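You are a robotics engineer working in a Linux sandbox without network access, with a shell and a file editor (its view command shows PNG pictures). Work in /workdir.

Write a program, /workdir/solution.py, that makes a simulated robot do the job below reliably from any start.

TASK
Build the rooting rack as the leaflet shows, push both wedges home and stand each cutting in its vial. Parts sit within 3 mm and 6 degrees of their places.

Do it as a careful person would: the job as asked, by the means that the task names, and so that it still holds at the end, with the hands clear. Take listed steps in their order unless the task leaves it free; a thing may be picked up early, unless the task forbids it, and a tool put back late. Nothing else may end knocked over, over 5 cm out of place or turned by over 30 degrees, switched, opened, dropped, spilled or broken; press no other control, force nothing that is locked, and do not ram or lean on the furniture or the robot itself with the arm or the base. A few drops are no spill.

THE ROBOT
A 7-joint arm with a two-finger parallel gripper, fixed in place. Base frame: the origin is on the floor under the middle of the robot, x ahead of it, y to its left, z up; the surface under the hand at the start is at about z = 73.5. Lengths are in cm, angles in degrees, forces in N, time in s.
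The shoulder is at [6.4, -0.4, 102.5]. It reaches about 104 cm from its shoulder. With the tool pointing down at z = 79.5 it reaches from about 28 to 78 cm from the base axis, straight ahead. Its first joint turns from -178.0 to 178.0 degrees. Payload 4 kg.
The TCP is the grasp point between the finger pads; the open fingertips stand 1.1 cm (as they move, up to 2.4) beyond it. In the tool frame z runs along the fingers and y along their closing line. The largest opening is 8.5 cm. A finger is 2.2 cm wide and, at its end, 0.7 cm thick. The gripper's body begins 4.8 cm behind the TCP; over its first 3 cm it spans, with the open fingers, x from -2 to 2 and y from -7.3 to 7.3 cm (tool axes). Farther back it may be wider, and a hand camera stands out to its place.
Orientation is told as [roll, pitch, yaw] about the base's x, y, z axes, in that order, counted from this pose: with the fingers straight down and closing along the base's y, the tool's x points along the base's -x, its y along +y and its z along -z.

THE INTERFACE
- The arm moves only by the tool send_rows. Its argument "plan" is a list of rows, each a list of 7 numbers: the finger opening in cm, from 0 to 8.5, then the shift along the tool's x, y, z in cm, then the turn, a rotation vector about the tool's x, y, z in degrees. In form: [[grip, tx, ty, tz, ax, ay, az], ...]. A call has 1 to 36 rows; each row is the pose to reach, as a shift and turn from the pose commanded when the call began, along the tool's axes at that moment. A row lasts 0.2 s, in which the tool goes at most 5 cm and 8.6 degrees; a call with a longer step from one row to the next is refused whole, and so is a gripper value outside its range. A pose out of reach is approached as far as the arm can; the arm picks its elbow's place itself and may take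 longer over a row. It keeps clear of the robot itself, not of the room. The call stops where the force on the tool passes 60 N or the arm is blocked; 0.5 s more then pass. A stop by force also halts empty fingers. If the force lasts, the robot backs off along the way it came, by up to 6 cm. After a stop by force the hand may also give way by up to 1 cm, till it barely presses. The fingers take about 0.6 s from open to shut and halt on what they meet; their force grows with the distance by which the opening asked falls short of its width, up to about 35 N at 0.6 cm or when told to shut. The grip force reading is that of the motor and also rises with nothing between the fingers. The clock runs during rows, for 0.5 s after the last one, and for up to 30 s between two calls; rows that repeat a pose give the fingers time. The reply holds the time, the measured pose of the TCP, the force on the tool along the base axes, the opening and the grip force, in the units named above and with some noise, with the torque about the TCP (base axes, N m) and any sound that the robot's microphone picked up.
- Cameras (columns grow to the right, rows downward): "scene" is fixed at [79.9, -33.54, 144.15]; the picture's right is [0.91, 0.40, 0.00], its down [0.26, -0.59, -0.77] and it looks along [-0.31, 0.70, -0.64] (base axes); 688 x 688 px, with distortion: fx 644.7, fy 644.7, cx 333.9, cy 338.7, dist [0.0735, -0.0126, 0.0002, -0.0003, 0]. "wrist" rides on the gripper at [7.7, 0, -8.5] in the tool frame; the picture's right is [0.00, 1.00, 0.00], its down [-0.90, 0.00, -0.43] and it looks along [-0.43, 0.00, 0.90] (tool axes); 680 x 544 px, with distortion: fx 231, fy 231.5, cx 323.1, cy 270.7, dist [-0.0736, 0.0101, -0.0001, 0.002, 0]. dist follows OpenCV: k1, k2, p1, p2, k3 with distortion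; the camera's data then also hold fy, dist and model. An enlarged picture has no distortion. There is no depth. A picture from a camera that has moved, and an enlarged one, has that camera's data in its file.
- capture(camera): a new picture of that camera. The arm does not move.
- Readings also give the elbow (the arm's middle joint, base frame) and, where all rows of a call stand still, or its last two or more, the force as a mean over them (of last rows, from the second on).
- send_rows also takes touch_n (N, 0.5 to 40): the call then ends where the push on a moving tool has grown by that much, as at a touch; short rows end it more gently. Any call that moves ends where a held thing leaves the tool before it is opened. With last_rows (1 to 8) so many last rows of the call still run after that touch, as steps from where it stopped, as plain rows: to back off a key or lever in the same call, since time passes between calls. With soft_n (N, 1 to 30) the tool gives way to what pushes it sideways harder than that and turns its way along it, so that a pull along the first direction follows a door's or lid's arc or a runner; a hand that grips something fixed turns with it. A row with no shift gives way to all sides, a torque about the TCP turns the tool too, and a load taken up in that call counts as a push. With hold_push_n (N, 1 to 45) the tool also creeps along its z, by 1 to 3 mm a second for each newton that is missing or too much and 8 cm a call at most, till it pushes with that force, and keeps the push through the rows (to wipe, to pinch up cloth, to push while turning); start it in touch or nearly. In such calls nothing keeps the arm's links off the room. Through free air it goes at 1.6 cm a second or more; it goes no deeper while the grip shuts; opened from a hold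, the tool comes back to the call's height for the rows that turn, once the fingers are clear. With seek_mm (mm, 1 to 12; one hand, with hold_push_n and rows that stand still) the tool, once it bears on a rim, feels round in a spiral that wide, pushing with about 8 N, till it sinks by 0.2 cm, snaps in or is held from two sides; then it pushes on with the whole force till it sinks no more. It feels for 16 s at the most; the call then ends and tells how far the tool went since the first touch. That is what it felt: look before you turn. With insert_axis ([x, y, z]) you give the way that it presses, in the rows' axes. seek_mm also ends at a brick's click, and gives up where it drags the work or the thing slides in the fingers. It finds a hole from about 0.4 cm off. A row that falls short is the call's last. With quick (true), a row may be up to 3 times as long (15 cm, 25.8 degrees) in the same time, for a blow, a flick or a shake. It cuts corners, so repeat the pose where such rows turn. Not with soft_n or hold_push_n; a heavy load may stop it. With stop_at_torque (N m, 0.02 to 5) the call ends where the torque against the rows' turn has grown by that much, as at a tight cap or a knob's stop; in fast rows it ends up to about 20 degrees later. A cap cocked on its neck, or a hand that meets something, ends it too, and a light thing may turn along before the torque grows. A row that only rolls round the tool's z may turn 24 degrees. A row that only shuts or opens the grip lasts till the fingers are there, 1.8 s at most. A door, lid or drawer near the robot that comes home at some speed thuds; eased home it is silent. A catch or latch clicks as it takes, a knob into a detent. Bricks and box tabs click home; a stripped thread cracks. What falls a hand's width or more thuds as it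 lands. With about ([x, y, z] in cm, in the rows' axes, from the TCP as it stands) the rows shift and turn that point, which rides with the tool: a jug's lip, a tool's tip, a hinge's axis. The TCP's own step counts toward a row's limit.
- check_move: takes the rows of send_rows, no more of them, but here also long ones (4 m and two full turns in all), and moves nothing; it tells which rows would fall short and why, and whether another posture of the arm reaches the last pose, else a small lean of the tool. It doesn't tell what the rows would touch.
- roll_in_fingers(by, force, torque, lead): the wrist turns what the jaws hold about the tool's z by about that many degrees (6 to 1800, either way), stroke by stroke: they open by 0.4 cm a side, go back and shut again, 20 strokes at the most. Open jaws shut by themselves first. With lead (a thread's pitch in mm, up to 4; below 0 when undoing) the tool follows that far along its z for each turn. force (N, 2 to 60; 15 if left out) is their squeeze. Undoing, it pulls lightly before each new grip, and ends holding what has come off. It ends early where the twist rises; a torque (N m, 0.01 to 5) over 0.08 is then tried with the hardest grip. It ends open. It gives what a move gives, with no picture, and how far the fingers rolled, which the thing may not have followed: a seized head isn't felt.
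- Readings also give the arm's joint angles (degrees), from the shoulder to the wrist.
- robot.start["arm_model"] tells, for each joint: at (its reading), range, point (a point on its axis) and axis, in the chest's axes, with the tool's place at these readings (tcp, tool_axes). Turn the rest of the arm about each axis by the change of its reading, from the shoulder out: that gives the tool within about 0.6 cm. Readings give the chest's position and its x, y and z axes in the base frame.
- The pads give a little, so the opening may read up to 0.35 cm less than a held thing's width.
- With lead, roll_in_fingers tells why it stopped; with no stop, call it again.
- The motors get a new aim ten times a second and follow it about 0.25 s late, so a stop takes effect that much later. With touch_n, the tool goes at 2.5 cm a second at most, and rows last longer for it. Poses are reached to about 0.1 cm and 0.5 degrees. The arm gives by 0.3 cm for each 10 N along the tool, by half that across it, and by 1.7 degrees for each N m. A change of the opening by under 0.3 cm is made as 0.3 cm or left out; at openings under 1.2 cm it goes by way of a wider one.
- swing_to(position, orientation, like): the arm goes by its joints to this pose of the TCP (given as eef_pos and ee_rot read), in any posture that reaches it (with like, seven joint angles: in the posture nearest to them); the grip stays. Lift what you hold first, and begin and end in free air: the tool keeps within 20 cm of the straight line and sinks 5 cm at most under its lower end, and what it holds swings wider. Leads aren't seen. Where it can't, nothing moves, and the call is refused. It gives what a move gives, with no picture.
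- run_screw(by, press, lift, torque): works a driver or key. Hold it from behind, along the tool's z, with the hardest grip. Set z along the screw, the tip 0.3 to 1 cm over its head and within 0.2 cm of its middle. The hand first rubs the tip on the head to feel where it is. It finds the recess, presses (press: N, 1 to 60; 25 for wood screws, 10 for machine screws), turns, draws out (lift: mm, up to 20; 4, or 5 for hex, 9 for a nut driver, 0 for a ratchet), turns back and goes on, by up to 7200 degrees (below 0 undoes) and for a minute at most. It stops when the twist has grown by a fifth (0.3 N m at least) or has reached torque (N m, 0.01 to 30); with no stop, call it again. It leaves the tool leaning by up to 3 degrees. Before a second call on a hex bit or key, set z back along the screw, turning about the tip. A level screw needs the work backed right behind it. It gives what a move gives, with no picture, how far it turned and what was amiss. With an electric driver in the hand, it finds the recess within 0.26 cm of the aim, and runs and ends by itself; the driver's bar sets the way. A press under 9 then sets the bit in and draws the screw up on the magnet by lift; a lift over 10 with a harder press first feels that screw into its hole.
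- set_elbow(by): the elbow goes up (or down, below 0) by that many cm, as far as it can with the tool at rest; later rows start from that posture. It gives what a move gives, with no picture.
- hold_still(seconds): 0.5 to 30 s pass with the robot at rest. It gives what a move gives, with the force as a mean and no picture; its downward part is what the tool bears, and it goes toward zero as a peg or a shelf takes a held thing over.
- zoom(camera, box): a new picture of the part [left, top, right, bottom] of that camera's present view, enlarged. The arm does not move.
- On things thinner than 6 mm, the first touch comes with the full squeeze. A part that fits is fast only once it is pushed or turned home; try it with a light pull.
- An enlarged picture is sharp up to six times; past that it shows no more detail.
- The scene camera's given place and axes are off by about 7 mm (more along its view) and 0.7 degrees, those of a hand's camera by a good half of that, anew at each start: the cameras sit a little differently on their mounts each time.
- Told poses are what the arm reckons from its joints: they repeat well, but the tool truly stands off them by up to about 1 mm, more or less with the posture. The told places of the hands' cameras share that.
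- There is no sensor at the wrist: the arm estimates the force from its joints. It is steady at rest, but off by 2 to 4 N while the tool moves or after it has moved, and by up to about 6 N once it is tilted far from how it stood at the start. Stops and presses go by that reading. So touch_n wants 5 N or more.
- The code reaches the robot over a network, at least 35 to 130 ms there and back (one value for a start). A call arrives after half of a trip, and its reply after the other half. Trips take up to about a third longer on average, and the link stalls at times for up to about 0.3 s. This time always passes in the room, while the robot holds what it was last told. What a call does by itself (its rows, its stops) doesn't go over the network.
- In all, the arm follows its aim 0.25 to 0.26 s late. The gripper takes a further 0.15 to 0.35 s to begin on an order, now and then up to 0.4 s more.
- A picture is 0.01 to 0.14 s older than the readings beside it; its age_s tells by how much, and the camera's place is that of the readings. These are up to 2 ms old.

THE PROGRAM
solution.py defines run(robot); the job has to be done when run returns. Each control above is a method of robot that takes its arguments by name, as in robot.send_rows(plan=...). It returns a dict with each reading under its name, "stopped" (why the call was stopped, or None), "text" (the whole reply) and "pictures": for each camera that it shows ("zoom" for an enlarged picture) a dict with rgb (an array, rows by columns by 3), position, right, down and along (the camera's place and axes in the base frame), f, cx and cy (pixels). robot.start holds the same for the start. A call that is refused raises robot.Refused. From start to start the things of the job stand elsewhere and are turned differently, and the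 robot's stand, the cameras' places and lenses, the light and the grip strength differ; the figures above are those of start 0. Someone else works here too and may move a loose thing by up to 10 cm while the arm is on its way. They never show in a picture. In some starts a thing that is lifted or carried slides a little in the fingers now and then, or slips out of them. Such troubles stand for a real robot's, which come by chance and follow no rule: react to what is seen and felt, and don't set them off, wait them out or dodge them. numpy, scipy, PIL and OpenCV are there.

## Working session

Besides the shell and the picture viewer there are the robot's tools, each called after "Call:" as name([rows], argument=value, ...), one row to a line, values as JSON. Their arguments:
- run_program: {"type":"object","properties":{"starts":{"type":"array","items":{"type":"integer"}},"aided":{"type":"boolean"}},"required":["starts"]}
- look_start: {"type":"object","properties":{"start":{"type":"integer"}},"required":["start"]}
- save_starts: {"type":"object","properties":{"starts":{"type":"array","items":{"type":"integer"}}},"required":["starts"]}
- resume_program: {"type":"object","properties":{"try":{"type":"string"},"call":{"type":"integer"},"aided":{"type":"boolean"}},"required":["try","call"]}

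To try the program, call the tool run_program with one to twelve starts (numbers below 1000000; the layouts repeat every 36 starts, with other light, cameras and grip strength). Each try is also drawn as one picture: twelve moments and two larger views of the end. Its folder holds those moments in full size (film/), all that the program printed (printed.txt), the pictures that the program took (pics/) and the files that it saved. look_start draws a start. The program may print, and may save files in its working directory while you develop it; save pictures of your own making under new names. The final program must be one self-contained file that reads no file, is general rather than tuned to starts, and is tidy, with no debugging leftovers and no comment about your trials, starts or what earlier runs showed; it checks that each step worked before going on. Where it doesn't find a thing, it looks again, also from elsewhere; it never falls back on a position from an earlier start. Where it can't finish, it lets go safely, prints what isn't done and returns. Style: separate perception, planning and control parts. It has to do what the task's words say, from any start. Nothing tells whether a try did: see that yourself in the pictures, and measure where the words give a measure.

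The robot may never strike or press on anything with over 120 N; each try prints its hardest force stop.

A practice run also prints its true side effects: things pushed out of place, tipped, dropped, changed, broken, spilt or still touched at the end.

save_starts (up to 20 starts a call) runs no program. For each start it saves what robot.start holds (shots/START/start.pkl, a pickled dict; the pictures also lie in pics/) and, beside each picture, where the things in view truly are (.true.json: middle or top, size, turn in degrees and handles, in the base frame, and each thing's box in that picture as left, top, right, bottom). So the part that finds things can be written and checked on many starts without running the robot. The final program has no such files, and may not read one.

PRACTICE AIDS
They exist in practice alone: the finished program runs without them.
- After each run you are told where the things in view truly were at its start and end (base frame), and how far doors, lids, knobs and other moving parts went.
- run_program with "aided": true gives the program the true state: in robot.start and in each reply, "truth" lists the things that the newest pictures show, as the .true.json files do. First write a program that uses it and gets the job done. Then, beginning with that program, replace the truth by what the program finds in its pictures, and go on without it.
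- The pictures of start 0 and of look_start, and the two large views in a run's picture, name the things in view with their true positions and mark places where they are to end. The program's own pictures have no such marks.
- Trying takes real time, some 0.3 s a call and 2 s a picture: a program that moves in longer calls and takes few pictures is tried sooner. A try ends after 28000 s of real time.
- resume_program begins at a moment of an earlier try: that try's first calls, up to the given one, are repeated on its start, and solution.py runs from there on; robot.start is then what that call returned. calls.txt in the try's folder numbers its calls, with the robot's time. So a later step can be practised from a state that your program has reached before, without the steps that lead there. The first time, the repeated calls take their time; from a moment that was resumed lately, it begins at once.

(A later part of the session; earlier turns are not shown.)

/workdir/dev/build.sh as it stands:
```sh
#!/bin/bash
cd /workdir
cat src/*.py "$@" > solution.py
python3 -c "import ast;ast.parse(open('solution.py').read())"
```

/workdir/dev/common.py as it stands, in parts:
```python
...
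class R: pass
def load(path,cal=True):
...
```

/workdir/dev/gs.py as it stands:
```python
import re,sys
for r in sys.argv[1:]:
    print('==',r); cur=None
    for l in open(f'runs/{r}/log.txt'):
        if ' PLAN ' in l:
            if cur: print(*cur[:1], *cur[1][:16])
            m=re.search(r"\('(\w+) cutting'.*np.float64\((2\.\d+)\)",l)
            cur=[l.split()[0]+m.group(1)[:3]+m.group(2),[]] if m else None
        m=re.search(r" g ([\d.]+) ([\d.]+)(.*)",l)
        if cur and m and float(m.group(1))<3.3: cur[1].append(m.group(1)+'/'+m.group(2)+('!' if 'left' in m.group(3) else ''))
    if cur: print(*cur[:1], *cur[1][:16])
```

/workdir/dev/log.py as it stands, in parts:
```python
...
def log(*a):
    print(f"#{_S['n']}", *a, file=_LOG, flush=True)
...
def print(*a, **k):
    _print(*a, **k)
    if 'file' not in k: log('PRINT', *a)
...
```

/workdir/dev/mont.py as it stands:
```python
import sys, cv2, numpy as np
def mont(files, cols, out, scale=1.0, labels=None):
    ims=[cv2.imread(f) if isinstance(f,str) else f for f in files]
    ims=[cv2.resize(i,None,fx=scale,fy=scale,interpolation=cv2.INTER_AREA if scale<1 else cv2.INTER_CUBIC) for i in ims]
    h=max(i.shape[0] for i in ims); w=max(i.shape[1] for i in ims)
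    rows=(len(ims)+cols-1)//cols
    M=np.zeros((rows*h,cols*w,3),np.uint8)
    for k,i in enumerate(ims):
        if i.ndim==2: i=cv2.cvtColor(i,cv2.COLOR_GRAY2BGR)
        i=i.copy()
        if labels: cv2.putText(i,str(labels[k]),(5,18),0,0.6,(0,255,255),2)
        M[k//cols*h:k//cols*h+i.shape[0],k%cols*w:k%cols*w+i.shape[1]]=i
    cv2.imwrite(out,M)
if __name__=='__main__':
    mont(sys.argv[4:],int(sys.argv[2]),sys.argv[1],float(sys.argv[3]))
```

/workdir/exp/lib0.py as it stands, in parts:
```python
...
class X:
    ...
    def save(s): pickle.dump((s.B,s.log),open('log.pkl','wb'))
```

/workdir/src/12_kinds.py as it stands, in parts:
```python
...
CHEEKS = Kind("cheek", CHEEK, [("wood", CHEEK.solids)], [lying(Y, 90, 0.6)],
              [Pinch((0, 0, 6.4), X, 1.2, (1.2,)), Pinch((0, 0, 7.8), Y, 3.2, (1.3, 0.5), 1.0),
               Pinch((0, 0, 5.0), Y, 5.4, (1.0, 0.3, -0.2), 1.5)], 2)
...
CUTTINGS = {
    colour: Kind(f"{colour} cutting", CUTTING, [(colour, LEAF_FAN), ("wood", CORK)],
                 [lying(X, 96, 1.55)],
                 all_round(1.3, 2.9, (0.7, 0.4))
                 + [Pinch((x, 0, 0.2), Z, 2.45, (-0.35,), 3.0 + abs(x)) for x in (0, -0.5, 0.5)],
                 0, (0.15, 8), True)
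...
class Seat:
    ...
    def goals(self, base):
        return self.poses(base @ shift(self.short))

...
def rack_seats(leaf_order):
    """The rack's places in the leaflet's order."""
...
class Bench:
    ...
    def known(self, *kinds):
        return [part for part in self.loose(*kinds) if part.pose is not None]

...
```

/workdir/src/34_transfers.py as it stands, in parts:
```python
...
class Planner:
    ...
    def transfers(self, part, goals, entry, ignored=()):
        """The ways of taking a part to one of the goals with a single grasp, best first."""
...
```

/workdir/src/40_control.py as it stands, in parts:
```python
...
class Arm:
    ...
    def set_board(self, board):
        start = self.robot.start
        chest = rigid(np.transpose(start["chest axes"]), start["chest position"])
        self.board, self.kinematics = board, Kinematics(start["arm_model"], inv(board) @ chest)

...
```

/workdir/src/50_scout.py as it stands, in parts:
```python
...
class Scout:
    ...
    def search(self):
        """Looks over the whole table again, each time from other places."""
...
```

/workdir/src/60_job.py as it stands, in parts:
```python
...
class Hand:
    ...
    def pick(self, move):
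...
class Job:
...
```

View /workdir/view/a.png

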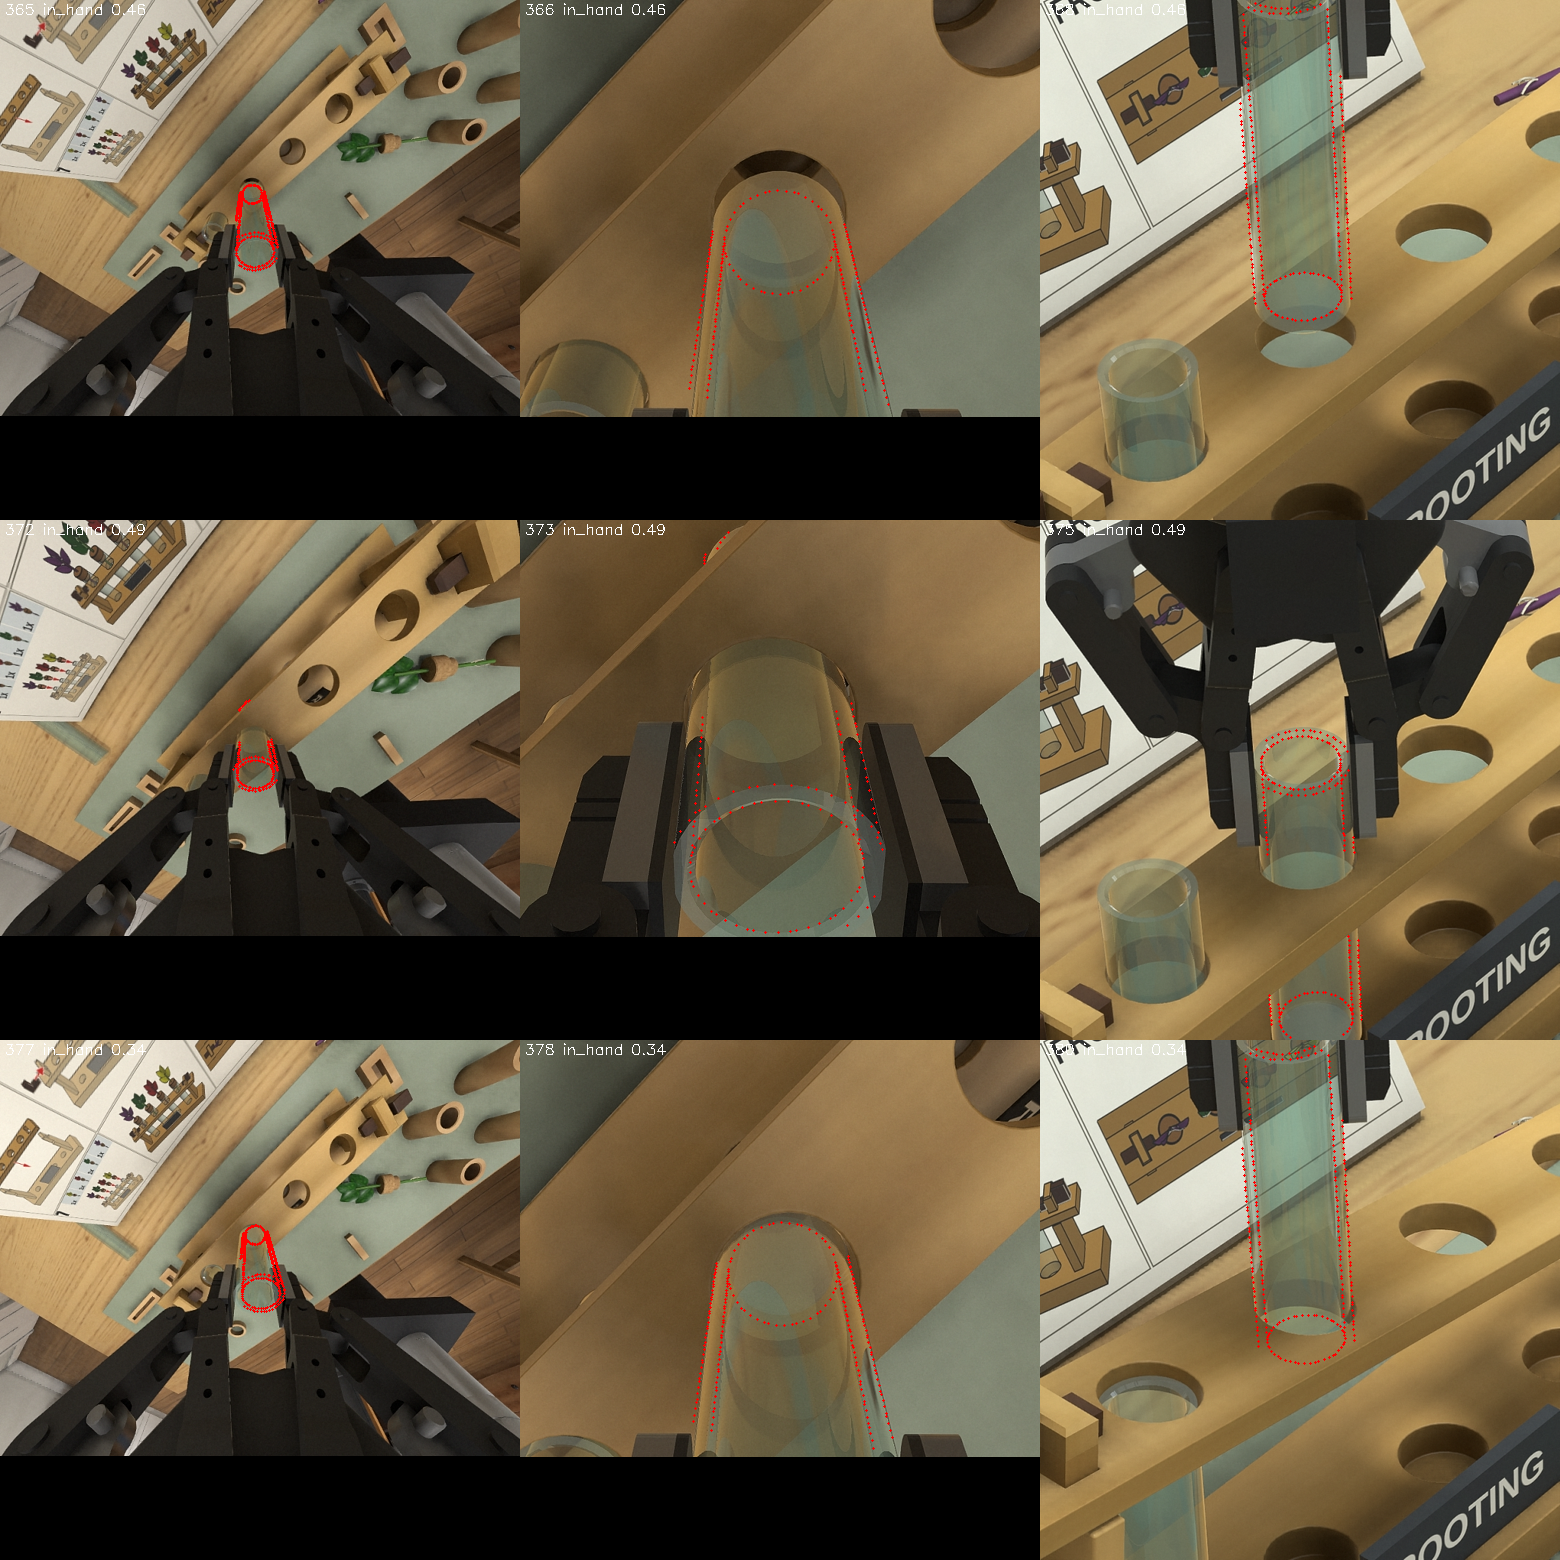

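```bash
cd /workdir; grep "follow_rack" runs/050_start18/log.txt | awk '{print $1, $(NF-4), $(NF-3)}' | grep -o '^#[0-9]*\|s0\.[0-9]*' | paste - - | uniq -w5 | tr '\n' ' '; echo; grep -e STEP -e SEATED -e PRINT runs/050_start18/log.txt | cut -c1-110 | sed -n '41,$p' | grep -v STEP
```

```text
#46	#46 #52	#52 #58	#58 #80	#80 #86	#86 #92	#92 #135	#135 #141	#141 #147	#147 #171	#171 #179	#179 #187	#187 #210	#210 #216	#216 #222	#222 #234	#234 #256	#256 #262	#262 #268	#268 #280	#280 #291	#291 #334	#334 #341	#341 #347	#347 #392	#392 s0.62	#399 #399	#405 #405	#426 #426	#434 #434	#440 #440	#461 #461	#468 #468	#473 #473	#480 #480	#486 #486	#536 #536	#549 #549	#555 #555	#561 #561	#589 #589	#595 #595	#601 #601	#722 #722	#728 #728	#734 #734	#759 #759	#765 #765	#771 #771	#797 #797	#810 #810	#816 #816	#822 #822	#845 #845	#851 #851	#857 #857	 
#538 PRINT purple cutting: it stirred in the fingers
#561 SEATED purple cutting [0.03 0.07]
#601 SEATED green cutting [0.15 0.03]
#710 PRINT red cutting: it stirred in the fingers
#734 SEATED red cutting [0.38 0.42]
#734 PRINT red cutting: the red cutting does not sit in its place
#771 SEATED red cutting [0.03 0.03]
#799 PRINT yellow cutting: it stirred in the fingers
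#822 SEATED yellow cutting [0.46 0.48]
#822 PRINT yellow cutting: the yellow cutting does not sit in its place
#857 SEATED yellow cutting [0.33 0.38]
#860 PRINT Not done: nothing
#860 PRINT calls 860 real 1540 t 1172.5
```

```bash
cd /workdir; cat > dev/rs.py <<'EOF'
import re,sys
for r in sys.argv[1:]:
    seen={}
    for l in open(f'runs/{r}/log.txt'):
        if 'follow_rack' in l:
            seen.setdefault(l.split()[0][1:],[]).append(float(re.search(r' s([\d.]+|nan) at',l).group(1)))
    print(r,' '.join(f"{k}:{max(v):.2f}"[:-3]+f"{max(v):.2f}"[2:] if 0 else f"{k}:{int(100*max(v))}" for k,v in seen.items()))
EOF
python3 dev/rs.py 050_start18; dev/lg 050_start18 454 480 | cut -c1-150
```

```text
050_start18 46:87 52:88 58:89 80:91 86:93 92:91 135:69 141:61 147:66 171:74 179:66 187:63 210:62 216:61 222:59 234:67 256:50 262:53 268:53 280:68 291:70 334:54 341:55 347:59 392:62 399:70 405:68 426:56 434:52 440:61 461:61 468:56 473:36 480:32 486:32 536:32 549:34 555:35 561:41 589:36 595:40 601:43 722:44 728:47 734:51 759:41 765:37 771:38 797:40 810:41 816:38 822:36 845:36 851:33 857:37
#456 held VIAL [453, 454, 456] [-0.05 0.02 -0.01 -0.02 0.29 0. ] s0.48 at [ 9.62 0.08 12.5 ]
#457 send_ n2 {'touch_n': 8.0} t624 [ 9.47 -0.04 21.05] F [ 0.8 -0.2 1. ] g 2.72 29.5 
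#461 held VIAL [458, 459, 461] [-0.26 -0.05 0.38 -0.14 1.1 0.01] s0.49 at [ 9.61 -0.09 9.62]
#462 send_ n1 t628 [ 9.31 0.15 20.68] F [ 0.5 -0.5 0. ] g 2.72 29.3 
#463 send_ n29 {'touch_n': 6} t634 [ 9.38 0.15 12.84] F [ 2.4 -0.4 2. ] g 2.72 29.5 
#464 send_ n6 {'touch_n': 6} t636 [ 9.32 0.18 12.19] F [ 2.8 -0.1 1.3] g 2.72 29.3 
#468 held VIAL [465, 466, 468] [ 0.13 0.03 -0.34 -0.03 -1.67 -0. ] s0.52 at [ 9.75 -0.06 1.11]
#469 send_ n29 t644 [ 9.27 0.19 20.81] F [ 0.3 -0.3 -0.1] g 2.72 29.8 
#473 held VIAL [470, 471, 473] [ 0.02 0. 0.02 -0.02 -0.15 0. ] s0.46 at [ 9.53 -0.01 9.36]
#474 send_ n1 t648 [ 9.27 0.19 20.83] F [ 0.3 -0.1 -0.1] g 2.72 29.4 
#475 send_ n29 {'touch_n': 6} t654 [ 9.36 0.2 12.75] F [ 1.1 -0.2 0.3] g 2.72 29.9 
#476 send_ n6 {'touch_n': 6} t656 [ 9.41 0.21 12.28] F [ 0.1 -0.5 3.4] g 2.72 29.9 
#480 held VIAL [477, 478, 480] [ 0. -0.02 0.01 0. -0.02 0. ] s0.49 at [9.69 0.01 0.82]
```

```bash
cd /workdir; python3 dev/gs.py 050_start{8,13,14,11,12} | sed 's/2\.\([0-9]*\)\//\1\//g' | cut -c1-150; for s in 8 13 14 11 12 9 18 6 10; do grep -h -B1 "stirred" runs/050_start$s/log.txt | grep -v PRINT | grep '^#' | sed -E 's/ stopped in row/ r/; s/: the held.*//; s/  +/ /g' | sed "s/^/$s /" | cut -c1-110; done
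```

```text
== 050_start8
#60red2.9 99/0.0 75/0.5 3.03/0.1 75/0.8 96/0.1 72/1.8 72/1.3 72/1.0 72/1.1 72/1.1 72/1.6 72/1.7! 72/1.3 72/1.1 72/0.9 72/1.0
#99pur2.45 3.09/0.1 58/0.0 35/2.3 3.2/1.5! 28/0.0 28/0.1 28/0.0 24/0.1 24/0.2
#124red2.9 96/0.1 72/0.7 99/0.1 75/1.6 72/0.3 72/0.6 72/1.1 72/1.2 72/1.5! 72/0.8 72/0.2 72/0.2 72/0.6
#158red2.9 99/0.1 75/1.2 75/0.4 75/0.6 75/0.7 75/0.5 75/0.4
#181red2.9 3.03/0.1 75/0.3 96/0.0 72/1.2 72/1.2 72/0.7 72/0.8 72/0.9 69/1.2
#207red2.9 99/0.2 72/1.2 72/0.4 72/0.8 72/0.9 72/0.9 72/1.1
#230red2.9 99/0.1 75/1.4 72/0.7 75/0.6 72/0.2 72/0.8 75/1.3
#253red2.9 3.03/0.1 75/0.7 96/0.1 69/1.0 69/0.8 69/0.6 69/1.1 69/1.1 69/1.2
#279red2.9 99/0.1 72/0.4 99/0.1 75/0.6 3.03/0.1 75/1.1 75/0.1 75/0.6 75/1.0 75/0.8 75/1.2
#308red2.9 96/0.1 69/1.6 69/0.9 69/0.9 69/0.7 69/0.8 69/0.5
#331red2.9 96/0.1 72/1.0 72/1.0 72/0.7 72/1.1 72/1.0 72/0.7
#354red2.9 99/0.2 75/1.1 72/0.4 72/0.9 72/0.7 72/0.4 72/0.6
#377red2.9 3.03/0.0 75/0.6 3.03/0.1 24/16.3 72/0.1! 72/0.1 72/0.2 72/0.3 72/0.3 72/0.0 72/0.1 72/0.6
== 050_start13
#518pur2.9 3.0/0.1 76/1.5 76/1.1 76/1.3 76/1.6 76/1.2 76/1.0 76/0.9 72/0.2
#556gre2.9 3.04/0.0 56/29.8 67/0.0! 67/0.0 67/0.0 67/0.1
#611gre2.5 95/0.0 67/0.5 95/0.1 67/0.5 95/0.1 72/0.4 3.0/0.0 72/0.9 72/0.0 72/0.1 72/0.6 72/0.0 72/0.3
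#643gre2.9 3.0/0.0 72/1.0 72/0.6 72/0.7 72/0.8 72/0.7 72/0.9 72/1.4 72/0.7
#681red2.9 3.04/0.0 6/3.2 6/1.9 6/2.0 6/1.6 6/2.0 6/1.6 6/1.8 6/1.7
#719yel2.8 95/0.1 72/0.8 3.0/0.0 76/1.0 76/0.5 76/1.1 76/0.6 72/0.7 72/0.8 72/0.7
#747yel2.9 3.0/0.0 76/1.8 76/1.0 76/1.4 76/1.3 76/1.1 76/1.1 76/0.7 76/1.0 76/0.9! 76/1.2 76/1.3 76/1.0 76/0.4
== 050_start14
#469pur2.9 3.04/0.0 77/0.7 96/0.0 77/1.4 74/1.2 74/1.4 74/1.2 7/0.0!
== 050_start11
#539pur2.9 95/0.1 72/1.8 72/0.9 72/0.7 72/0.6 72/0.8 72/1.2 72/1.2
#564pur2.9 3.01/0.0 75/0.8 3.04/0.0 45/19.4 75/0.0! 75/0.0 75/0.1 75/0.0 75/0.1 75/0.0 75/0.1 75/0.0 75/0.0 75/0.1 75/0.1
#617pur2.9
#641pur2.9 95/0.1 68/0.7 3.01/0.0 72/0.9 72/0.8 72/1.0 72/0.6 72/1.2 72/0.4 72/0.6 72/0.6
#682gre2.9 3.01/0.0 75/1.1 75/0.3 75/0.1 75/1.1 75/0.7 75/0.5 75/0.2
#707gre2.9 3.04/0.1 45/18.9 72/0.0! 72/0.2 72/0.1 72/0.0 72/0.1 72/0.1 72/0.0 72/0.0 72/0.0 72/0.0
#748gre2.9
#773gre2.9 3.01/0.1 75/1.0 75/1.0 75/1.2 75/1.4 75/1.2 75/1.4 75/1.0 75/1.8
#811red2.45 3.04/0.0 52/0.0 36/2.5 29/0.8 29/0.4 29/1.4 29/0.8 29/0.7 32/1.2! 29/1.0 29/0.7 29/0.9 36/2.7
#844red2.9
#852red2.9 3.01/0.0 75/1.2 75/0.6 75/0.8 75/0.3 75/0.6 75/0.6 75/1.3 75/0.0 75/0.9 75/1.4! 75/0.2 75/0.7 75/1.3 75/1.0 75/1.0
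#904yel2.9 3.04/0.1 48/20.2 75/0.1! 81/0.4 81/1.2 81/0.5 81/0.8 81/0.6 81/1.3 81/1.0
#939yel2.9 3.01/0.0 75/1.9 72/0.7 72/0.9 72/0.9 72/1.0 72/0.8 72/0.8 72/0.9 72/1.1! 72/0.8 72/0.6 72/1.2 72/1.2 72/0.5
== 050_start12
#456pur2.9 3.0/0.1 72/1.7 72/0.9 72/1.0 72/1.0 72/1.4 72/1.2 72/0.8 72/1.9 72/0.9
#495gre2.45 3.04/0.1 52/0.0 32/3.2 28/1.2 28/1.2 28/0.9 28/1.4 28/0.6 28/1.1
#520gre2.9 96/0.0 72/2.3 72/1.5 72/1.1 72/1.4 72/0.6 72/0.8 72/1.5 72/1.1 72/2.2! 72/1.1 72/0.5 72/0.6 72/0.5 72/1.9
#572red2.9 3.0/0.1 76/1.4 76/0.8 76/0.6 76/0.5 76/0.8 76/1.0 76/0.7
#598red2.9 3.04/0.1 68/10.6 76/0.1! 76/0.1 76/0.0 76/0.0 76/0.1 76/0.0 76/0.0 76/0.1 76/0.1 76/0.0 76/0.1 76/0.0 76/0.0 76/0.0
#699red2.9 96/0.0 72/0.5 3.0/0.1 72/0.2 3.04/0.1 76/0.8 96/0.1 68/1.3 72/1.0 72/0.5 72/0.9 72/0.8 72/1.0 72/0.8 72/1.2
#746yel2.9 3.0/0.1 76/1.2 76/0.9 76/0.5 76/0.9 76/0.7 76/1.3 76/0.2 72/0.7
8 #88 send_ n10 {'touch_n': 6} t147 [ 14.95 -10.46 3.1 ] F [ 0.5 -1.9 0. ] g 2.72 1.7 r 10
8 #112 send_ n4 t191 [24.46 8.27 5.89] F [ 1.8 -2.7 1.1] g 3.2 1.5 r 4
8 #147 send_ n10 {'touch_n': 6} t248 [ 15.09 -10.6 3.09] F [1.6 0.8 2.9] g 2.72 1.5 r 10
8 #392 send_ n4 t607 [ 15.18 -10.73 3.64] F [ 0.1 0.1 -0.2] g 2.72 0.1 r 2
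13 #570 send_ n3 t759 [27.37 2.43 4.38] F [ 0.8 -1.3 -0.2] g 2.67 0.0 r 3
13 #775 send_ n27 {'touch_n': 6} t1066 [11.1 -0.9 14.09] F [ 1. -2.1 2. ] g 2.76 0.9 r 27
14 #487 swing n0 t700 [-23.04 34.63 36.31] F [-0.3 -0.4 0.3] g 2.7 0.0 the held thing left the tool; the comma
11 #580 send_ n3 t871 [-38.01 -7.92 3.64] F [1.4 2.4 2.6] g 2.75 0.0 r 2
11 #720 send_ n3 t1081 [-38.13 -8.04 4.18] F [0.9 3.5 1.8] g 2.72 0.0 r 3
11 #833 send_ n11 {'touch_n': 6} t1257 [-39.03 -13.93 4.68] F [ 0.4 -0.3 1.6] g 2.32 1.2 r 10
11 #880 send_ n27 {'touch_n': 6} t1322 [ 3.64 -1.63 13.99] F [1.4 3.8 3.9] g 2.75 1.4 r 27
11 #917 send_ n3 t1370 [ 1.86 -9.61 3.85] F [ 0.8 1.2 -0.1] g 2.75 0.1 r 2
11 #967 send_ n27 {'touch_n': 6} t1436 [10.05 -1.68 14.01] F [1.6 2.6 5.7] g 2.72 1.1 r 27
12 #548 send_ n27 {'touch_n': 6} t712 [-2.3 -1.37 14.04] F [-1.8 -1.4 -0.8] g 2.72 2.2 r 27
12 #611 send_ n3 t801 [-15.83 -20.07 4.15] F [ 2.7 -1.3 -2.9] g 2.76 0.1 r 3
9 #499 send_ n4 t712 [36.74 -2.78 4.14] F [-0. 1.2 0.1] g 2.76 0.0 r 3
18 #538 send_ n27 {'touch_n': 6} t743 [-10.92 -1.25 13.88] F [0.5 1.8 3.1] g 2.68 1.1 r 27
18 #710 send_ n3 t1014 [-16.13 -14.01 3.36] F [ 1. -1.1 0.6] g 2.8 2.2 r 1
18 #799 send_ n27 {'touch_n': 6} t1116 [10.82 -0.97 14.12] F [0.9 2.9 2.4] g 2.72 0.7 r 27
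6 #759 swing n0 t1124 [-33.59 -8.13 15.59] F [1.6 3.7 2.4] g 2.69 0.0 the held thing left the tool; the comman
6 #843 send_ n27 {'touch_n': 6} t1271 [10.83 -1.2 14.04] F [2.5 3. 4.3] g 2.71 1.7 r 27
10 #481 send_ n11 {'touch_n': 6} t624 [ 14. -19.45 4.31] F [-0.9 0.5 -1.7] g 2.28 1.0 r 11
```

```bash
cd /workdir; grep PLAN runs/050_start8/log.txt | sed 's/np.float64//g; s/array//g; s/  */ /g' | cut -c1-150 | head -8; dev/lg 050_start14 480 492; grep "found purple" runs/050_start14/log.txt | head -3
```

```text
#26 PLAN left cheek ('cheek', ([-22.5 , 1.5 , 1.36]), '>', ([-13.8, 0. , 2. ]), True, (1.2), 0, 0, (0.1))
#60 PLAN right cheek ('red cutting', ([33.44, 3.61, 1.61]), '>', ([ 16.18, -11.26, 1.55]), False, (2.9), 9, 6, (0.4))
#99 PLAN right cheek ('purple cutting', ([25.04, 8.74, 1.63]), '>', ([36.18, 5.26, 1.55]), False, (2.45), 14, 12, (3.4))
#124 PLAN right cheek ('red cutting', ([ 16.18, -11.26, 1.55]), '>', ([ 16.18, -11.26, 1.55]), False, (2.9), 4, 4, (0.0))
#158 PLAN right cheek ('red cutting', ([ 16.18, -11.26, 1.55]), '>', ([ 16.18, -11.26, 1.55]), False, (2.9), 4, 4, (0.0))
#181 PLAN right cheek ('red cutting', ([ 16.18, -11.26, 1.55]), '>', ([ 16.18, -11.26, 1.55]), False, (2.9), 4, 4, (0.0))
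#207 PLAN right cheek ('red cutting', ([ 16.18, -11.26, 1.55]), '>', ([ 16.18, -11.26, 1.55]), False, (2.9), 4, 4, (0.0))
#230 PLAN right cheek ('red cutting', ([ 16.18, -11.26, 1.55]), '>', ([ 16.18, -11.26, 1.55]), False, (2.9), 4, 4, (0.0))
#480 send_ n2 t682 [37.89 0.01 3.23] F [ 1.3 -2.3 -0.5] g 2.77 0.7 
#481 send_ n2 t684 [37.89 0.01 3.23] F [ 1.3 -2.3 -0.5] g 3.5 0.1 
#482 send_ n2 t685 [37.89 0.01 3.23] F [ 1.3 -2.4 -0.5] g 2.96 0.0 
#483 send_ n2 t686 [37.89 0.01 3.23] F [ 1.2 -2.3 -0.5] g 2.77 1.4 
#484 send_ n4 t688 [37.84 0. 4.72] F [ 0.1 -2. -1.7] g 2.74 1.2 
#485 send_ n4 t689 [37.84 -0.15 15.76] F [-0.6 -1.3 -0.9] g 2.74 1.4 
#486 send_ n24 t695 [16.27 36.37 56.22] F [-1.6 -0.9 0.8] g 2.74 1.2 
#486 REFUSED swing_to it found no way there; nothing moved
#487 swing n0 t700 [-23.04 34.63 36.31] F [-0.3 -0.4 0.3] g 2.7 0.0 the held thing left the tool; the commanded pose is now the measured o heard: thud, thud, thud
#487 PRINT purple cutting: it stirred in the fingers
#491 held CUTTING [488, 489, 491] [ 0. -0.01 0.01 0. -0. -0. ] s0.07 at [-23.53 36.59 34.79]
#492 send_ n2 t703 [-23.04 34.63 36.27] F [-0.2 -0.5 0.3] g 4.07 0.0 
#25  found purple cutting (array([37.89, -1.79,  1.49]), array([ 0.24,  0.97, -0.06])) 0.65
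#514  found purple cutting (array([-35.92,  25.61,   0.75]), array([ 0.99,  0.11, -0.06])) 0.18
#534  found purple cutting (array([-36.33,  26.48,   0.97]), array([ 0.95, -0.26, -0.2 ])) 0.23
```

```bash
cd /workdir; python3 -c "
from PIL import Image
import glob
a=Image.open(sorted(glob.glob('runs/050_start8/film/*'))[-1]); b=Image.open(sorted(glob.glob('runs/050_start14/film/*'))[-1]); print(a.size)
w=Image.new('RGB',(a.width*2,a.height)); w.paste(a,(0,0)); w.paste(b,(a.width,0)); w.thumbnail((1400,1400)); w.save('view/a.png')"; ls runs/050_start8/film; cat src/32_paths.py
```

```text
(640, 400)
00_0s.png
01_37s.png
02_96s.png
03_131s.png
04_171s.png
05_250s.png
06_324s.png
07_472s.png
08_533s.png
09_572s.png
10_615s.png
11_635s.png
def clearance(points, solids, most=2.0):
    """For each set of points, its least distance from the solids, up to a cap."""
    least = np.full(len(points), most)
    owner, points = np.repeat(np.arange(len(points)), points.shape[1]), points.reshape(-1, 3)
    low, high = points.min(0), points.max(0)
    for solid in solids:
        centre, reach = solid.pose[:3, 3], np.abs(solid.pose[:3, :3]) @ solid.half + most
        if (centre + reach > low).all() and (centre - reach < high).all():
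            near = np.flatnonzero(points[:, 2] < centre[2] + reach[2])
            for axis in (0, 1):
                near = near[np.abs(points[near, axis] - centre[axis]) < reach[axis]]
            np.minimum.at(least, owner[near], solid.distance(points[near]))
    return least


def carried(poses, points):
    """The points, given in the tool frame, at each of the tool's poses."""
    return points @ poses[:, :3, :3].transpose(0, 2, 1) + poses[:, None, :3, 3]


def arm_clearance(kinematics, q, solids):
    """How far forearm and wrist stay from the solids."""
    poses, joints, _ = kinematics.forward(q)
    wrist = joints[:, 5, None]
    ends = np.stack([joints[:, 3], poses[:, :3, 3] - 22 * poses[:, :3, 2]], 1)
    spine = np.hstack([wrist + share * (ends - wrist) for share in (0, 0.3, 0.6, 1)])
    return clearance(spine, solids, 8.0) - 5.5


def between(*postures):
    """Closely spaced postures along straight lines in joint space."""
    legs = [np.linspace(a, b, int(np.abs((b - a) * (2, 2, 1, 2, 1, 1, 1)).max() / 6) + 2)[1:]
            for a, b in zip(postures, postures[1:])]
    return np.vstack(legs)


def waypoints(kinematics, ends):
    """Postures that a route may pass: its ends, the same raised, and some strewn in between."""
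    random, poses, found = np.random.default_rng(0), kinematics.forward(ends)[0], [ends]
    inward = unit((kinematics.shoulder - poses[:, :3, 3]) * (1, 1, 0))
    for rise in (2, 4, 7, 11, 16, 22):
        raised = shift(rise * Z) @ poses
        above, reached = kinematics.follow(raised, found[-1])
        raised[~reached, :3, 3] += 0.4 * rise * inward[~reached]
        found.append(kinematics.follow(raised, above)[0])
    strewn = (ends[0] + random.random((60, 1)) * (ends[1] - ends[0]) + (0, -20, 0, 5, 0, 0, 0)
              + random.normal(size=(60, 7)) * (10, 12, 0, 12, 15, 15, 15))
    return np.vstack([*found, strewn[kinematics.allowed(strewn)]])


def plan_route(kinematics, start, goal, points, solids):
    """Postures to pass from start to goal that keep the points (tool frame) clear; or None."""
    ends = kinematics.forward(np.array([start, goal]))[0]
    tight = clearance(carried(ends, points), solids, 3.0) - 0.2
    if tight[1] < -0.2:
        return None

    def clear(postures):
        tools = kinematics.forward(postures)[0]
        away = norm(tools[:, None, :3, 3] - ends[:, :3, 3], axis=2)
        needed = np.minimum(2.8, (tight + 0.15 * np.maximum(0, away - 3)).min(1))
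        return ((clearance(carried(tools, points), solids, 3.0) >= needed)
                & (arm_clearance(kinematics, postures, solids) > 0))

    nodes = waypoints(kinematics, np.array([start, goal]))
    nodes = np.vstack([nodes[:2], nodes[2:][clear(nodes[2:])]])
    lengths = 15 + norm((nodes - nodes[:, None]) * (2, 2, 1, 1.5, 0.7, 0.7, 0.4), axis=2)
    passable = lru_cache(None)(lambda a, b: clear(between(nodes[a], nodes[b])).all())
    while True:
        toward_goal, path = dijkstra(lengths, indices=1, return_predecessors=True)[1], [0]
        if toward_goal[0] < 0:
            return None
        while path[-1] != 1:
            path.append(toward_goal[path[-1]])
        blocked = next((leg for leg in zip(path, path[1:]) if not passable(*leg)), None)
        if blocked is None:
            return nodes[path[1:]]
        lengths[blocked] = lengths[blocked[::-1]] = np.inf


def leaning(position, side, lean):
    """A tool pose with the camera towards the given bearing and the fingers leaning away from it."""
    return frame(position, -Z - np.tan(np.radians(lean)) * heading(side), heading(side))


def lookout(kinematics, tool, points, solids):
    """The posture that comes nearest to a tool pose, raised where something tall stands."""
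    goals = np.array([shift(rise * Z) @ tool for rise in range(0, 20, 2)])
    q = np.clip(kinematics.solve(goals)[0], kinematics.low, kinematics.high)
    q = kinematics.follow(goals, q)[0]
    return q[np.argmax(clearance(carried(kinematics.forward(q)[0], points), solids, 3.0))]
```

View /workdir/view/a.png

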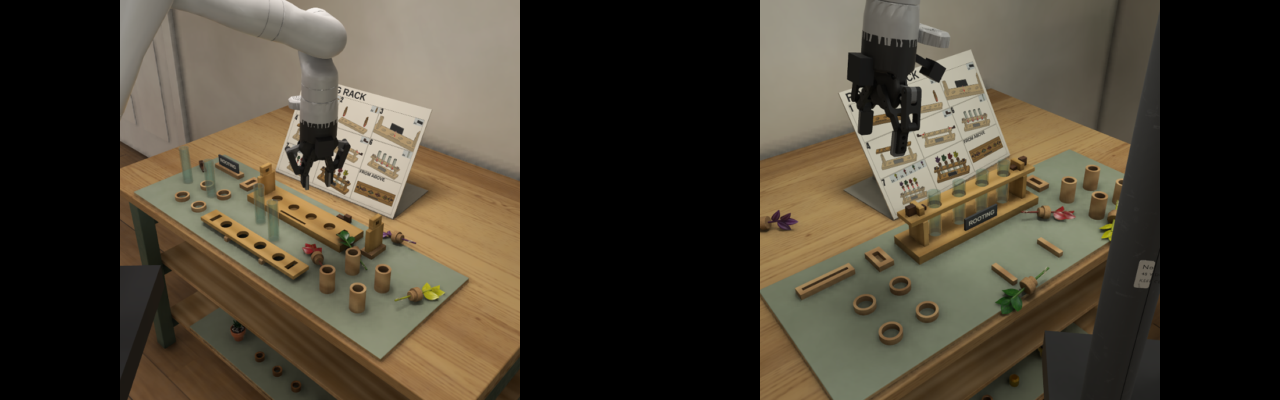

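```bash
cd /workdir; dev/build.sh; cat dev/t_plan2.py; cat dev/common.py | head -60; cat src/30_kinematics.py; ls runs/050_start8/*.pkl | head -30 | tr '\n' ' '
```

```text
from t_plan import *
class A2(Arm):
    q=None; w=8.5
    joints=property(lambda s:s.q); width=property(lambda s:s.w)
    def travel(s,posture,points,solids):
        t=time.time(); r=plan_route(s.kinematics,s.q,posture,points,solids); t=time.time()-t
        if r is not None and (len(r)>3 or t>2): s.out.append(f'(r{len(r)} {t:.0f}s)')
        if r is None: s.out.append('**NOWAY**'); s.bad=(s.q,posture,points,solids); BAD.append((s.kinematics,*s.bad))
        s.q=posture
BAD=[]
def sim(s,verbose=True):
    arm,bench=scene(s); arm.__class__=A2; P=Planner(arm,bench); H=Hand(arm,bench,None,P); out=arm.out=[]; t0=time.time(); K=arm.kinematics
    arm.q=lookout(K,leaning(*SURVEY[-1]),hand_skin(8.5),[BLANKET])
    def up(tool,q): arm.q=H.over(tool,K.follow(tool[None],q[None])[0][0])[1]
    for seat in rack_seats(list(CUTTINGS)):
        for k in range(6):
            m=P.next_move(seat)
            if m is None: out.append(f'**{seat.name} FAIL**'); break
            if isinstance(m,Nudge):
                arm.w=0; H.go_over(shift(3.5*Z)@m.part.pose@m.tool,m.posture)
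                out.append(f'<nudge {m.part.kind.name[:3]} {m.stroke[:2].round(1)}>'); m.part.pose=m.goal; continue
            arm.w=m.width+PLAY; H.go_over(shift(3.5*Z)@m.part.pose@m.grasp,m.pick)
            d=f'{tilt(m.part.pose@m.grasp)}/{tilt(m.goal@m.grasp)}'+('v' if (m.goal@m.grasp)[2,0]<-0.6 else '')
            if verbose or not m.seat: out.append(f'{seat.name.split()[-1][:2]}{d}' if m.seat else f'[{m.part.kind.name[:3]} {m.width}]')
            H.move=m; arm.w=m.width; up(m.part.pose@m.grasp,m.pick); m.part.pose=None
            H.go_over(shift(m.seat.entry+Z if m.seat else 0*Z)@m.goal@m.grasp,m.place)
            H.move=None; arm.w=m.width+PLAY; up(m.goal@m.grasp@shift(0,0,-3),m.place)
            m.part.pose=m.goal
            if m.seat and seat.kind is WEDGES:
                pl=P.pressing(seat,m.part); out.append(f'p{tilt(pl[0])}' if pl else '**NOPRESS**')
                if pl: arm.w=6.0; H.go_over(*pl)
            if m.seat: bench.accept(seat,m.part); break
    print(s,' '.join(out),round(time.time()-t0),flush=True)
if __name__=='__main__':
    for s in map(int,sys.argv[1:]): sim(s,bool(os.environ.get('V')))
    for K,q0,q1,pts,sol in BAD[:4]:
        po=K.forward(np.array([q0,q1]))[0]; print(q0.round(),q1.round(),po[:,:3,3],po[:,:3,2],clearance(carried(po,pts),sol,3.0),arm_clearance(K,np.array([q0,q1]),sol))
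import sys, pickle, time, glob, numpy as np, cv2
sys.path.insert(0,'/workdir'); sys.path.insert(0,'/workdir/dev')
from solution import *
from mont import mont
np.set_printoptions(suppress=True,linewidth=170,precision=2)
class R: pass
def load(path,cal=True):
    d=pickle.load(open(path,'rb')); r=R(); r.start=d['start']; arm=Arm(r); arm.set_board(d['board'])
    cam=lambda p: rigid(Rotation.from_matrix(np.c_[p['right'],p['down'],p['along']]).as_matrix(),p['position'])
    mount=inv(told_tool(r.start))@cam(r.start['pictures']['wrist'])
    views=[arm.view(p,'wrist') for p,_ in d['pics']]
    for v in views: v.told=(v.told[0],v.told[0]@inv(mount)); arm.locate(v)
    if cal:
        board,sup=fit_pose(views,LANDMARKS,np.eye(4),(1.2,1.2,0.4,0,0,1.2))
        arm.set_board(arm.board@board); [arm.locate(v) for v in views]
        b,m,sup=calibrate(views)
        arm.set_board(arm.board@b); arm.mount_errors['wrist']=m; [arm.locate(v) for v in views]
        d['sup']=sup
    return d,arm,views
def bgr(v): return cv2.cvtColor(np.clip(v.rgb,0,255).astype(np.uint8),cv2.COLOR_RGB2BGR)
def truths(d,arm):
    out=[]; by=untwist(arm.board)[5]
    for t in d['truth']:
        p=apply(inv(arm.board),t['centre'])
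        if not any(n==t['name'] and norm(p-q)<0.5 for n,q,_,_ in out): out.append((t['name'],p,(t['yaw']-by+180)%360-180,t['tilt']))
    return out
SURVEYS=['runs/008_start0/survey.pkl']+sorted(glob.glob('runs/009_*/survey.pkl'),key=lambda s:int(s.split('start')[1].split('/')[0]))
def overlay(v,shape,pose,hiders=(),size=400,green=False,pad=1.3,others=()):
    uv=v.project(apply(pose,shape.skin)); lo,hi=np.clip(uv.min(0),0,v.size),np.clip(uv.max(0),0,v.size); c=(lo+hi)/2; h=max((hi-lo).max()/2*pad,10); k=size/(2*h)
    M=np.array([[k,0,size/2-k*c[0]],[0,k,size/2-k*c[1]]])
    src=bgr(v) if not green else cv2.cvtColor(np.clip(128+greenness(v.rgb)*500,0,255).astype(np.uint8),cv2.COLOR_GRAY2BGR)
    im=cv2.warpAffine(src,M,(size,size),flags=cv2.INTER_CUBIC)
    for sh,po,col in ((shape,pose,(0,0,255)),*[(a,b,(255,255,0)) for a,b in others]):
        for pc in visible_pieces(v,sh,po,hiders):
            for q in (v.project(apply(po,pc[::3]))@M[:,:2].T+M[:,2]):
                if 0<=q[0]<size-1 and 0<=q[1]<size-1: im[int(round(q[1])),int(round(q[0]))]=col; im[int(round(q[1]))+(q[1]<size-2),int(round(q[0]))]=col
    return im
import solution as SOL, os
def load_fits(run):
    F=pickle.load(open(f'runs/{run}/fits.pkl','rb')); cache={}
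    files=sorted((f for f in os.listdir(f'runs/{run}/pics') if f.endswith('.png') and not f.startswith('000')),key=lambda f:int(f.split('_')[0]))
    names={c:[f] for c,f in zip(pickle.load(open(f'runs/{run}/piccalls.pkl','rb')),files)}; names[0]=['000_scene.png','000_wrist.png']
    def view(d,off=0):
        v=View.__new__(View); v.__dict__.update(d); c=d['call']-off
        fn=[n for n in names[c] if c or v.name in n][0]
        v.rgb=np.float32(cv2.imread(f'runs/{run}/pics/{fn}')[...,::-1])
        return v
    for f in F:
        f['get']=lambda off=0,f=f:[view(d,off) for d in f['views']]; f['calls']=[d['call'] for d in f['views']]
        f['name']=f['shape'] if isinstance(f['shape'],str) else 'rack'
        f['shape']=getattr(SOL,f['shape']) if isinstance(f['shape'],str) else Shape(f['shape'],BASE.solids)
        f['hiders']=[Solid(*h) for h in f['hiders']]
    return F
# ==================================================================================================
# Planning: the arm's postures and paths
# ==================================================================================================

class Kinematics:
    """The arm's joints in the board frame. Every method works on many postures at once."""

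    MARGIN = np.array([10, 8, 10, 6, 12, 6, 12])

    def __init__(self, model, chest):
        self.at, limits = np.array(model["at"]), np.array(model["range"])
        self.low, self.high = limits[:, 0] + self.MARGIN, limits[:, 1] - self.MARGIN
        self.low[3] = 14  # short of a straight elbow, where the arm loses its way
        self.points, self.axes = apply(chest, model["point"]), unit(model["axis"]) @ chest[:3, :3].T
        tool_axes = Rotation.from_matrix(np.transpose(model["tool_axes"])).as_matrix()
        self.tool = chest @ rigid(tool_axes, model["tcp"])
        self.shoulder, self.ahead = self.points[1], bearing(chest[:3, 0])

    def forward(self, q):
        """The tool's poses, and a point on each joint's axis with that axis."""
        poses, points, axes = np.tile(np.eye(4), (len(q), 1, 1)), [], []
        for point, axis, angle in zip(self.points, self.axes, np.radians(q - self.at).T):
            points.append(poses[:, :3, :3] @ point + poses[:, :3, 3])
            axes.append(poses[:, :3, :3] @ axis)
            joint = np.tile(np.eye(4), (len(q), 1, 1))
            joint[:, :3, :3] = Rotation.from_rotvec(angle[:, None] * axis).as_matrix()
            joint[:, :3, 3] = point - joint[:, :3, :3] @ point
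            poses = poses @ joint
        return poses @ self.tool, np.stack(points, 1), np.stack(axes, 1)

    @staticmethod
    def joint_step(rates, error):
        damped = rates.transpose(0, 2, 1) @ rates + np.eye(6)
        return np.degrees(rates @ np.linalg.solve(damped, error[..., None]))[..., 0]

    def follow(self, goals, q, steps=12, limited=True, tolerance=0.1):
        """The postures near q, with the same elbow swivel, that come nearest to the goals."""
        q, lever = np.array(q, float), 20.0
        for _ in range(steps):
            poses, points, axes = self.forward(q)
            spin = Rotation.from_matrix(goals[:, :3, :3] @ poses[:, :3, :3].transpose(0, 2, 1))
            error = np.hstack([goals[:, :3, 3] - poses[:, :3, 3], lever * spin.as_rotvec()])
            rates = np.concatenate([np.cross(axes, poses[:, None, :3, 3] - points), lever * axes], 2)
            rates[:, 2] = 0
            step = self.joint_step(rates, error)
            stuck = ((q <= self.low) & (step < 0)) | ((q >= self.high) & (step > 0))
            if limited and stuck.any():
                step = self.joint_step(rates * ~stuck[..., None], error)
            q += step * np.minimum(1, 35 / (np.abs(step).max(1, keepdims=True) + 1e-9))
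            q = np.clip(q, self.low, self.high) if limited else wrapped(q)
        return q, norm(error, axis=1) < tolerance

    def solve(self, goals):
        """Elbow-up postures for the goals, with the elbow swivelled least, and which are valid."""
        wrists = goals[:, :3, 3] - 31 * goals[:, :3, 2] - self.shoulder
        seeds = np.tile([0.0, 30, 0, 85, 0, 60, 0], (len(goals), 1))
        seeds[:, 0] = wrapped(bearing(wrists.T) - self.ahead)
        seeds[:, 6] = wrapped(bearing(goals[:, :3, 0].T) - bearing(wrists.T))
        plain, reached = self.follow(goals, seeds, 22, limited=False)
        best, costs = plain.copy(), np.full(len(goals), np.inf)
        for swivel, flip in itertools.product((0, -40, 40), (False, True)):
            todo = np.flatnonzero(reached & (costs > 0.5))
            if not len(todo):
                break
            q = plain[todo] + (0, 0, swivel, 0, 0, 0, 0)
            if flip:
                q = wrapped(q * (1, 1, 1, 1, 1, -1, 1) + (0, 0, 0, 0, 180, 0, 180))
            q, valid = self.follow(goals[todo], q, 12 if swivel else 3, limited=False)
            cost = np.where(valid & self.allowed(q), self.strain(q), np.inf)
            better = cost < costs[todo]
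            best[todo[better]], costs[todo[better]] = q[better], cost[better]
        return best, np.isfinite(costs)

    def allowed(self, q):
        in_front = (np.abs(q[:, 0]) < 118) & (q[:, 1] > -35)  # the robot's own body is behind
        return ((q >= self.low) & (q <= self.high)).all(1) & in_front

    def strain(self, q):
        """Grows as joints near their limits, the wrist straightens, or the elbow swivels."""
        room = np.c_[np.minimum(q - self.low, self.high - q), np.abs(q[:, 5]) + 5]
        return (np.maximum(0, 1 - room / 25) ** 2).sum(1) + np.abs(q[:, 2]) / 100


runs/050_start8/fits.pkl runs/050_start8/piccalls.pkl runs/050_start8/state124.pkl runs/050_start8/state158.pkl runs/050_start8/state181.pkl runs/050_start8/state207.pkl runs/050_start8/state230.pkl runs/050_start8/state253.pkl runs/050_start8/state26.pkl runs/050_start8/state279.pkl runs/050_start8/state308.pkl runs/050_start8/state331.pkl runs/050_start8/state354.pkl runs/050_start8/state377.pkl runs/050_start8/state60.pkl runs/050_start8/state99.pkl 
```

```bash
cd /workdir; cat dev/t_plan.py | head -40; cat dev/st.py; cat > dev/t_x.py <<'EOF'
from common import *
def state(path):
    d=pickle.load(open(path,'rb')); r=R(); r.start=d['start']; job=Job(r); arm,b=job.arm,job.bench
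    arm.set_board(d['board']); b.base,b.leaflet,b.reference=d['base'],d['leaflet'],d['reference']
    for p,(pose,fitted) in zip(b.parts,d['parts']): p.pose,p.fitted=pose,fitted
    job.seats=rack_seats(d['order'])
    for s,k in zip(job.seats,d['seats']): s.part=None if k is None else b.parts[k]
    return job
if __name__=='__main__':
    job=state('runs/050_start8/state124.pkl'); b,P=job.bench,job.planner
    for p in b.known(): print(p.kind.name,p.pose[:3,3],p.pose[:3,2])
    seat=job.seats[1]; ch=b.known(CHEEKS)[0]; goals=seat.goals(b.base)
    for o in b.known(*CUTTINGS.values()): print(o.kind.name,len(P.transfers(ch,goals,seat.entry,[o])))
    job=state('runs/050_start14/state469.pkl' if os.path.exists('runs/050_start14/state469.pkl') else 'runs/050_start14/state468.pkl'); b,P=job.bench,job.planner
    seat=job.seats[10]; part=b.known(seat.kind)[0]
    for m in P.transfers(part,seat.goals(b.base),seat.entry)[:6]: print(round(m.cost,2),m.pick.round(),m.place.round())
EOF
dev/py dev/t_x.py
```

```text
from common import *
import json, tab
NAMES={'purple':'trade','green':'pothos','red':'coleus','yellow':'philo'}
def scene(s):
    st=pickle.load(open(f'shots/{s}/start.pkl','rb')); T=tab.things(s); b=tab.base(T)
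    r=R(); r.start=st; arm=Arm(r); arm.set_board(shift(*b['centre'][:2],74.4)@turn(Z,b['yaw']))
    bench=Bench(); lx=-3
    for t in T:
        c=apply(inv(arm.board),t['centre']); yaw=t['yaw']-b['yaw']
        for p in bench.parts:
            if p.pose is None and NAMES.get(p.kind.name.split()[0],p.kind.name) in t['name']:
                p.pose=shift(c)@turn(Z,yaw)@turn(X,t['tilt'])@shift(0,0,-{'wedge':1,'vial':5.5}.get(p.kind.name,1.55))
                if p.kind is VIALS and t['tilt']>45: lx=max(lx,c[0]+28)
                break
    bench.leaflet=shift(lx,14,0)@LEAFLET_LEAN
    return arm,bench
def tilt(T): return round(angle_between(T[:3,2],-Z))
if __name__=='__main__':
  for s in map(int,sys.argv[1:]):
    arm,bench=scene(s); P=Planner(arm,bench); out=[]; t0=time.time()
    for seat in rack_seats(list(CUTTINGS)):
        for k in range(5):
            m=P.next_move(seat)
            if isinstance(m,Nudge): out.append(f'<nudge {m.part.kind.name[:3]} {m.stroke.round(1)}>'); m.part.pose=m.goal; continue
            final=m and m.seat
            if m is None: out.append(f'**{seat.name} FAIL**'); break
            d=f'{tilt(m.part.pose@m.grasp)}/{tilt(m.goal@m.grasp)}:{m.cost:.1f}'
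            out.append(f'{seat.name.split()[-1][:2]}{d}' if final else f'[{m.part.kind.name[:3]}>{m.goal[0,3]:.0f},{m.goal[1,3]:.0f} {d}]')
            m.part.pose=m.goal if final else shift(-max(0,apply(m.goal,m.part.kind.shape.skin)[:,2].min())*Z)@m.goal
            if final: m.part.fitted=True; break
    print(s,' '.join(out),round(time.time()-t0),flush=True)
from common import *
def state(path):
    d=pickle.load(open(path,'rb')); r=R(); r.start=d['start']; job=Job(r); arm,b=job.arm,job.bench
    arm.mount_errors=d['mount']; arm.set_board(d['board']); b.base=d['base']; b.leaflet,b.reference=d['leaflet'],d['reference']
    for p,(pose,fitted) in zip(b.parts,d['parts']): p.pose,p.fitted=pose,fitted
    job.seats=rack_seats(d['order'])
    for s,k in zip(job.seats,d['seats']): s.part=None if k is None else b.parts[k]
    return job
def tilt(T): return round(angle_between(T[:3,2],-Z))
cheek [22.5   1.5   1.36] [0. 0. 1.]
slate [-33.5   2.5   0.4] [0. 0. 1.]
top rail [  0.  -17.5   1.2] [0. 0. 1.]
wedge [-40.71  -1.87   0.  ] [0. 0. 1.]
wedge [8.48 6.85 0.  ] [0. 0. 1.]
vial [-37.5   -9.54   0.  ] [0. 0. 1.]
vial [  1.62 -11.67   0.  ] [0. 0. 1.]
vial [-26.28  -9.53   0.  ] [0. 0. 1.]
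vial [-6.45 -8.85  0.  ] [0. 0. 1.]
purple cutting [36.18  5.26  1.55] [-0.86 -0.5  -0.1 ]
green cutting [21.21 -3.59  1.43] [-0.92  0.34  0.21]
red cutting [ 16.18 -11.26   1.55] [-0.86  0.5  -0.1 ]
yellow cutting [39.17 -6.07  1.58] [ 0.27  0.95 -0.13]
purple cutting 0
green cutting 195
red cutting 0
yellow cutting 0
13.56 [16. 76.  0. 26. 18. 88. 12.] [ 89.  60.   0. 107. -92. -80.  13.]
13.91 [16. 76.  0. 26. 18. 88. 12.] [ 87.  58.   0. 123. -72. -80.  -1.]
14.04 [16. 76.  0. 26. 18. 88. 12.] [ 17.  63.   0.  91. -74.  87. 155.]
14.11 [16. 76.  0. 26. 18. 88. 12.] [  88.   64.    0.   90.   74.   87. -154.]
14.13 [16. 76.  0. 26. 18. 88. 12.] [  85.   70.    0.   70.   64.   98. -144.]
14.72 [16. 76.  0. 26. 18. 88. 12.] [ 11.  83. -40.  47. -27.  99. 121.]
```

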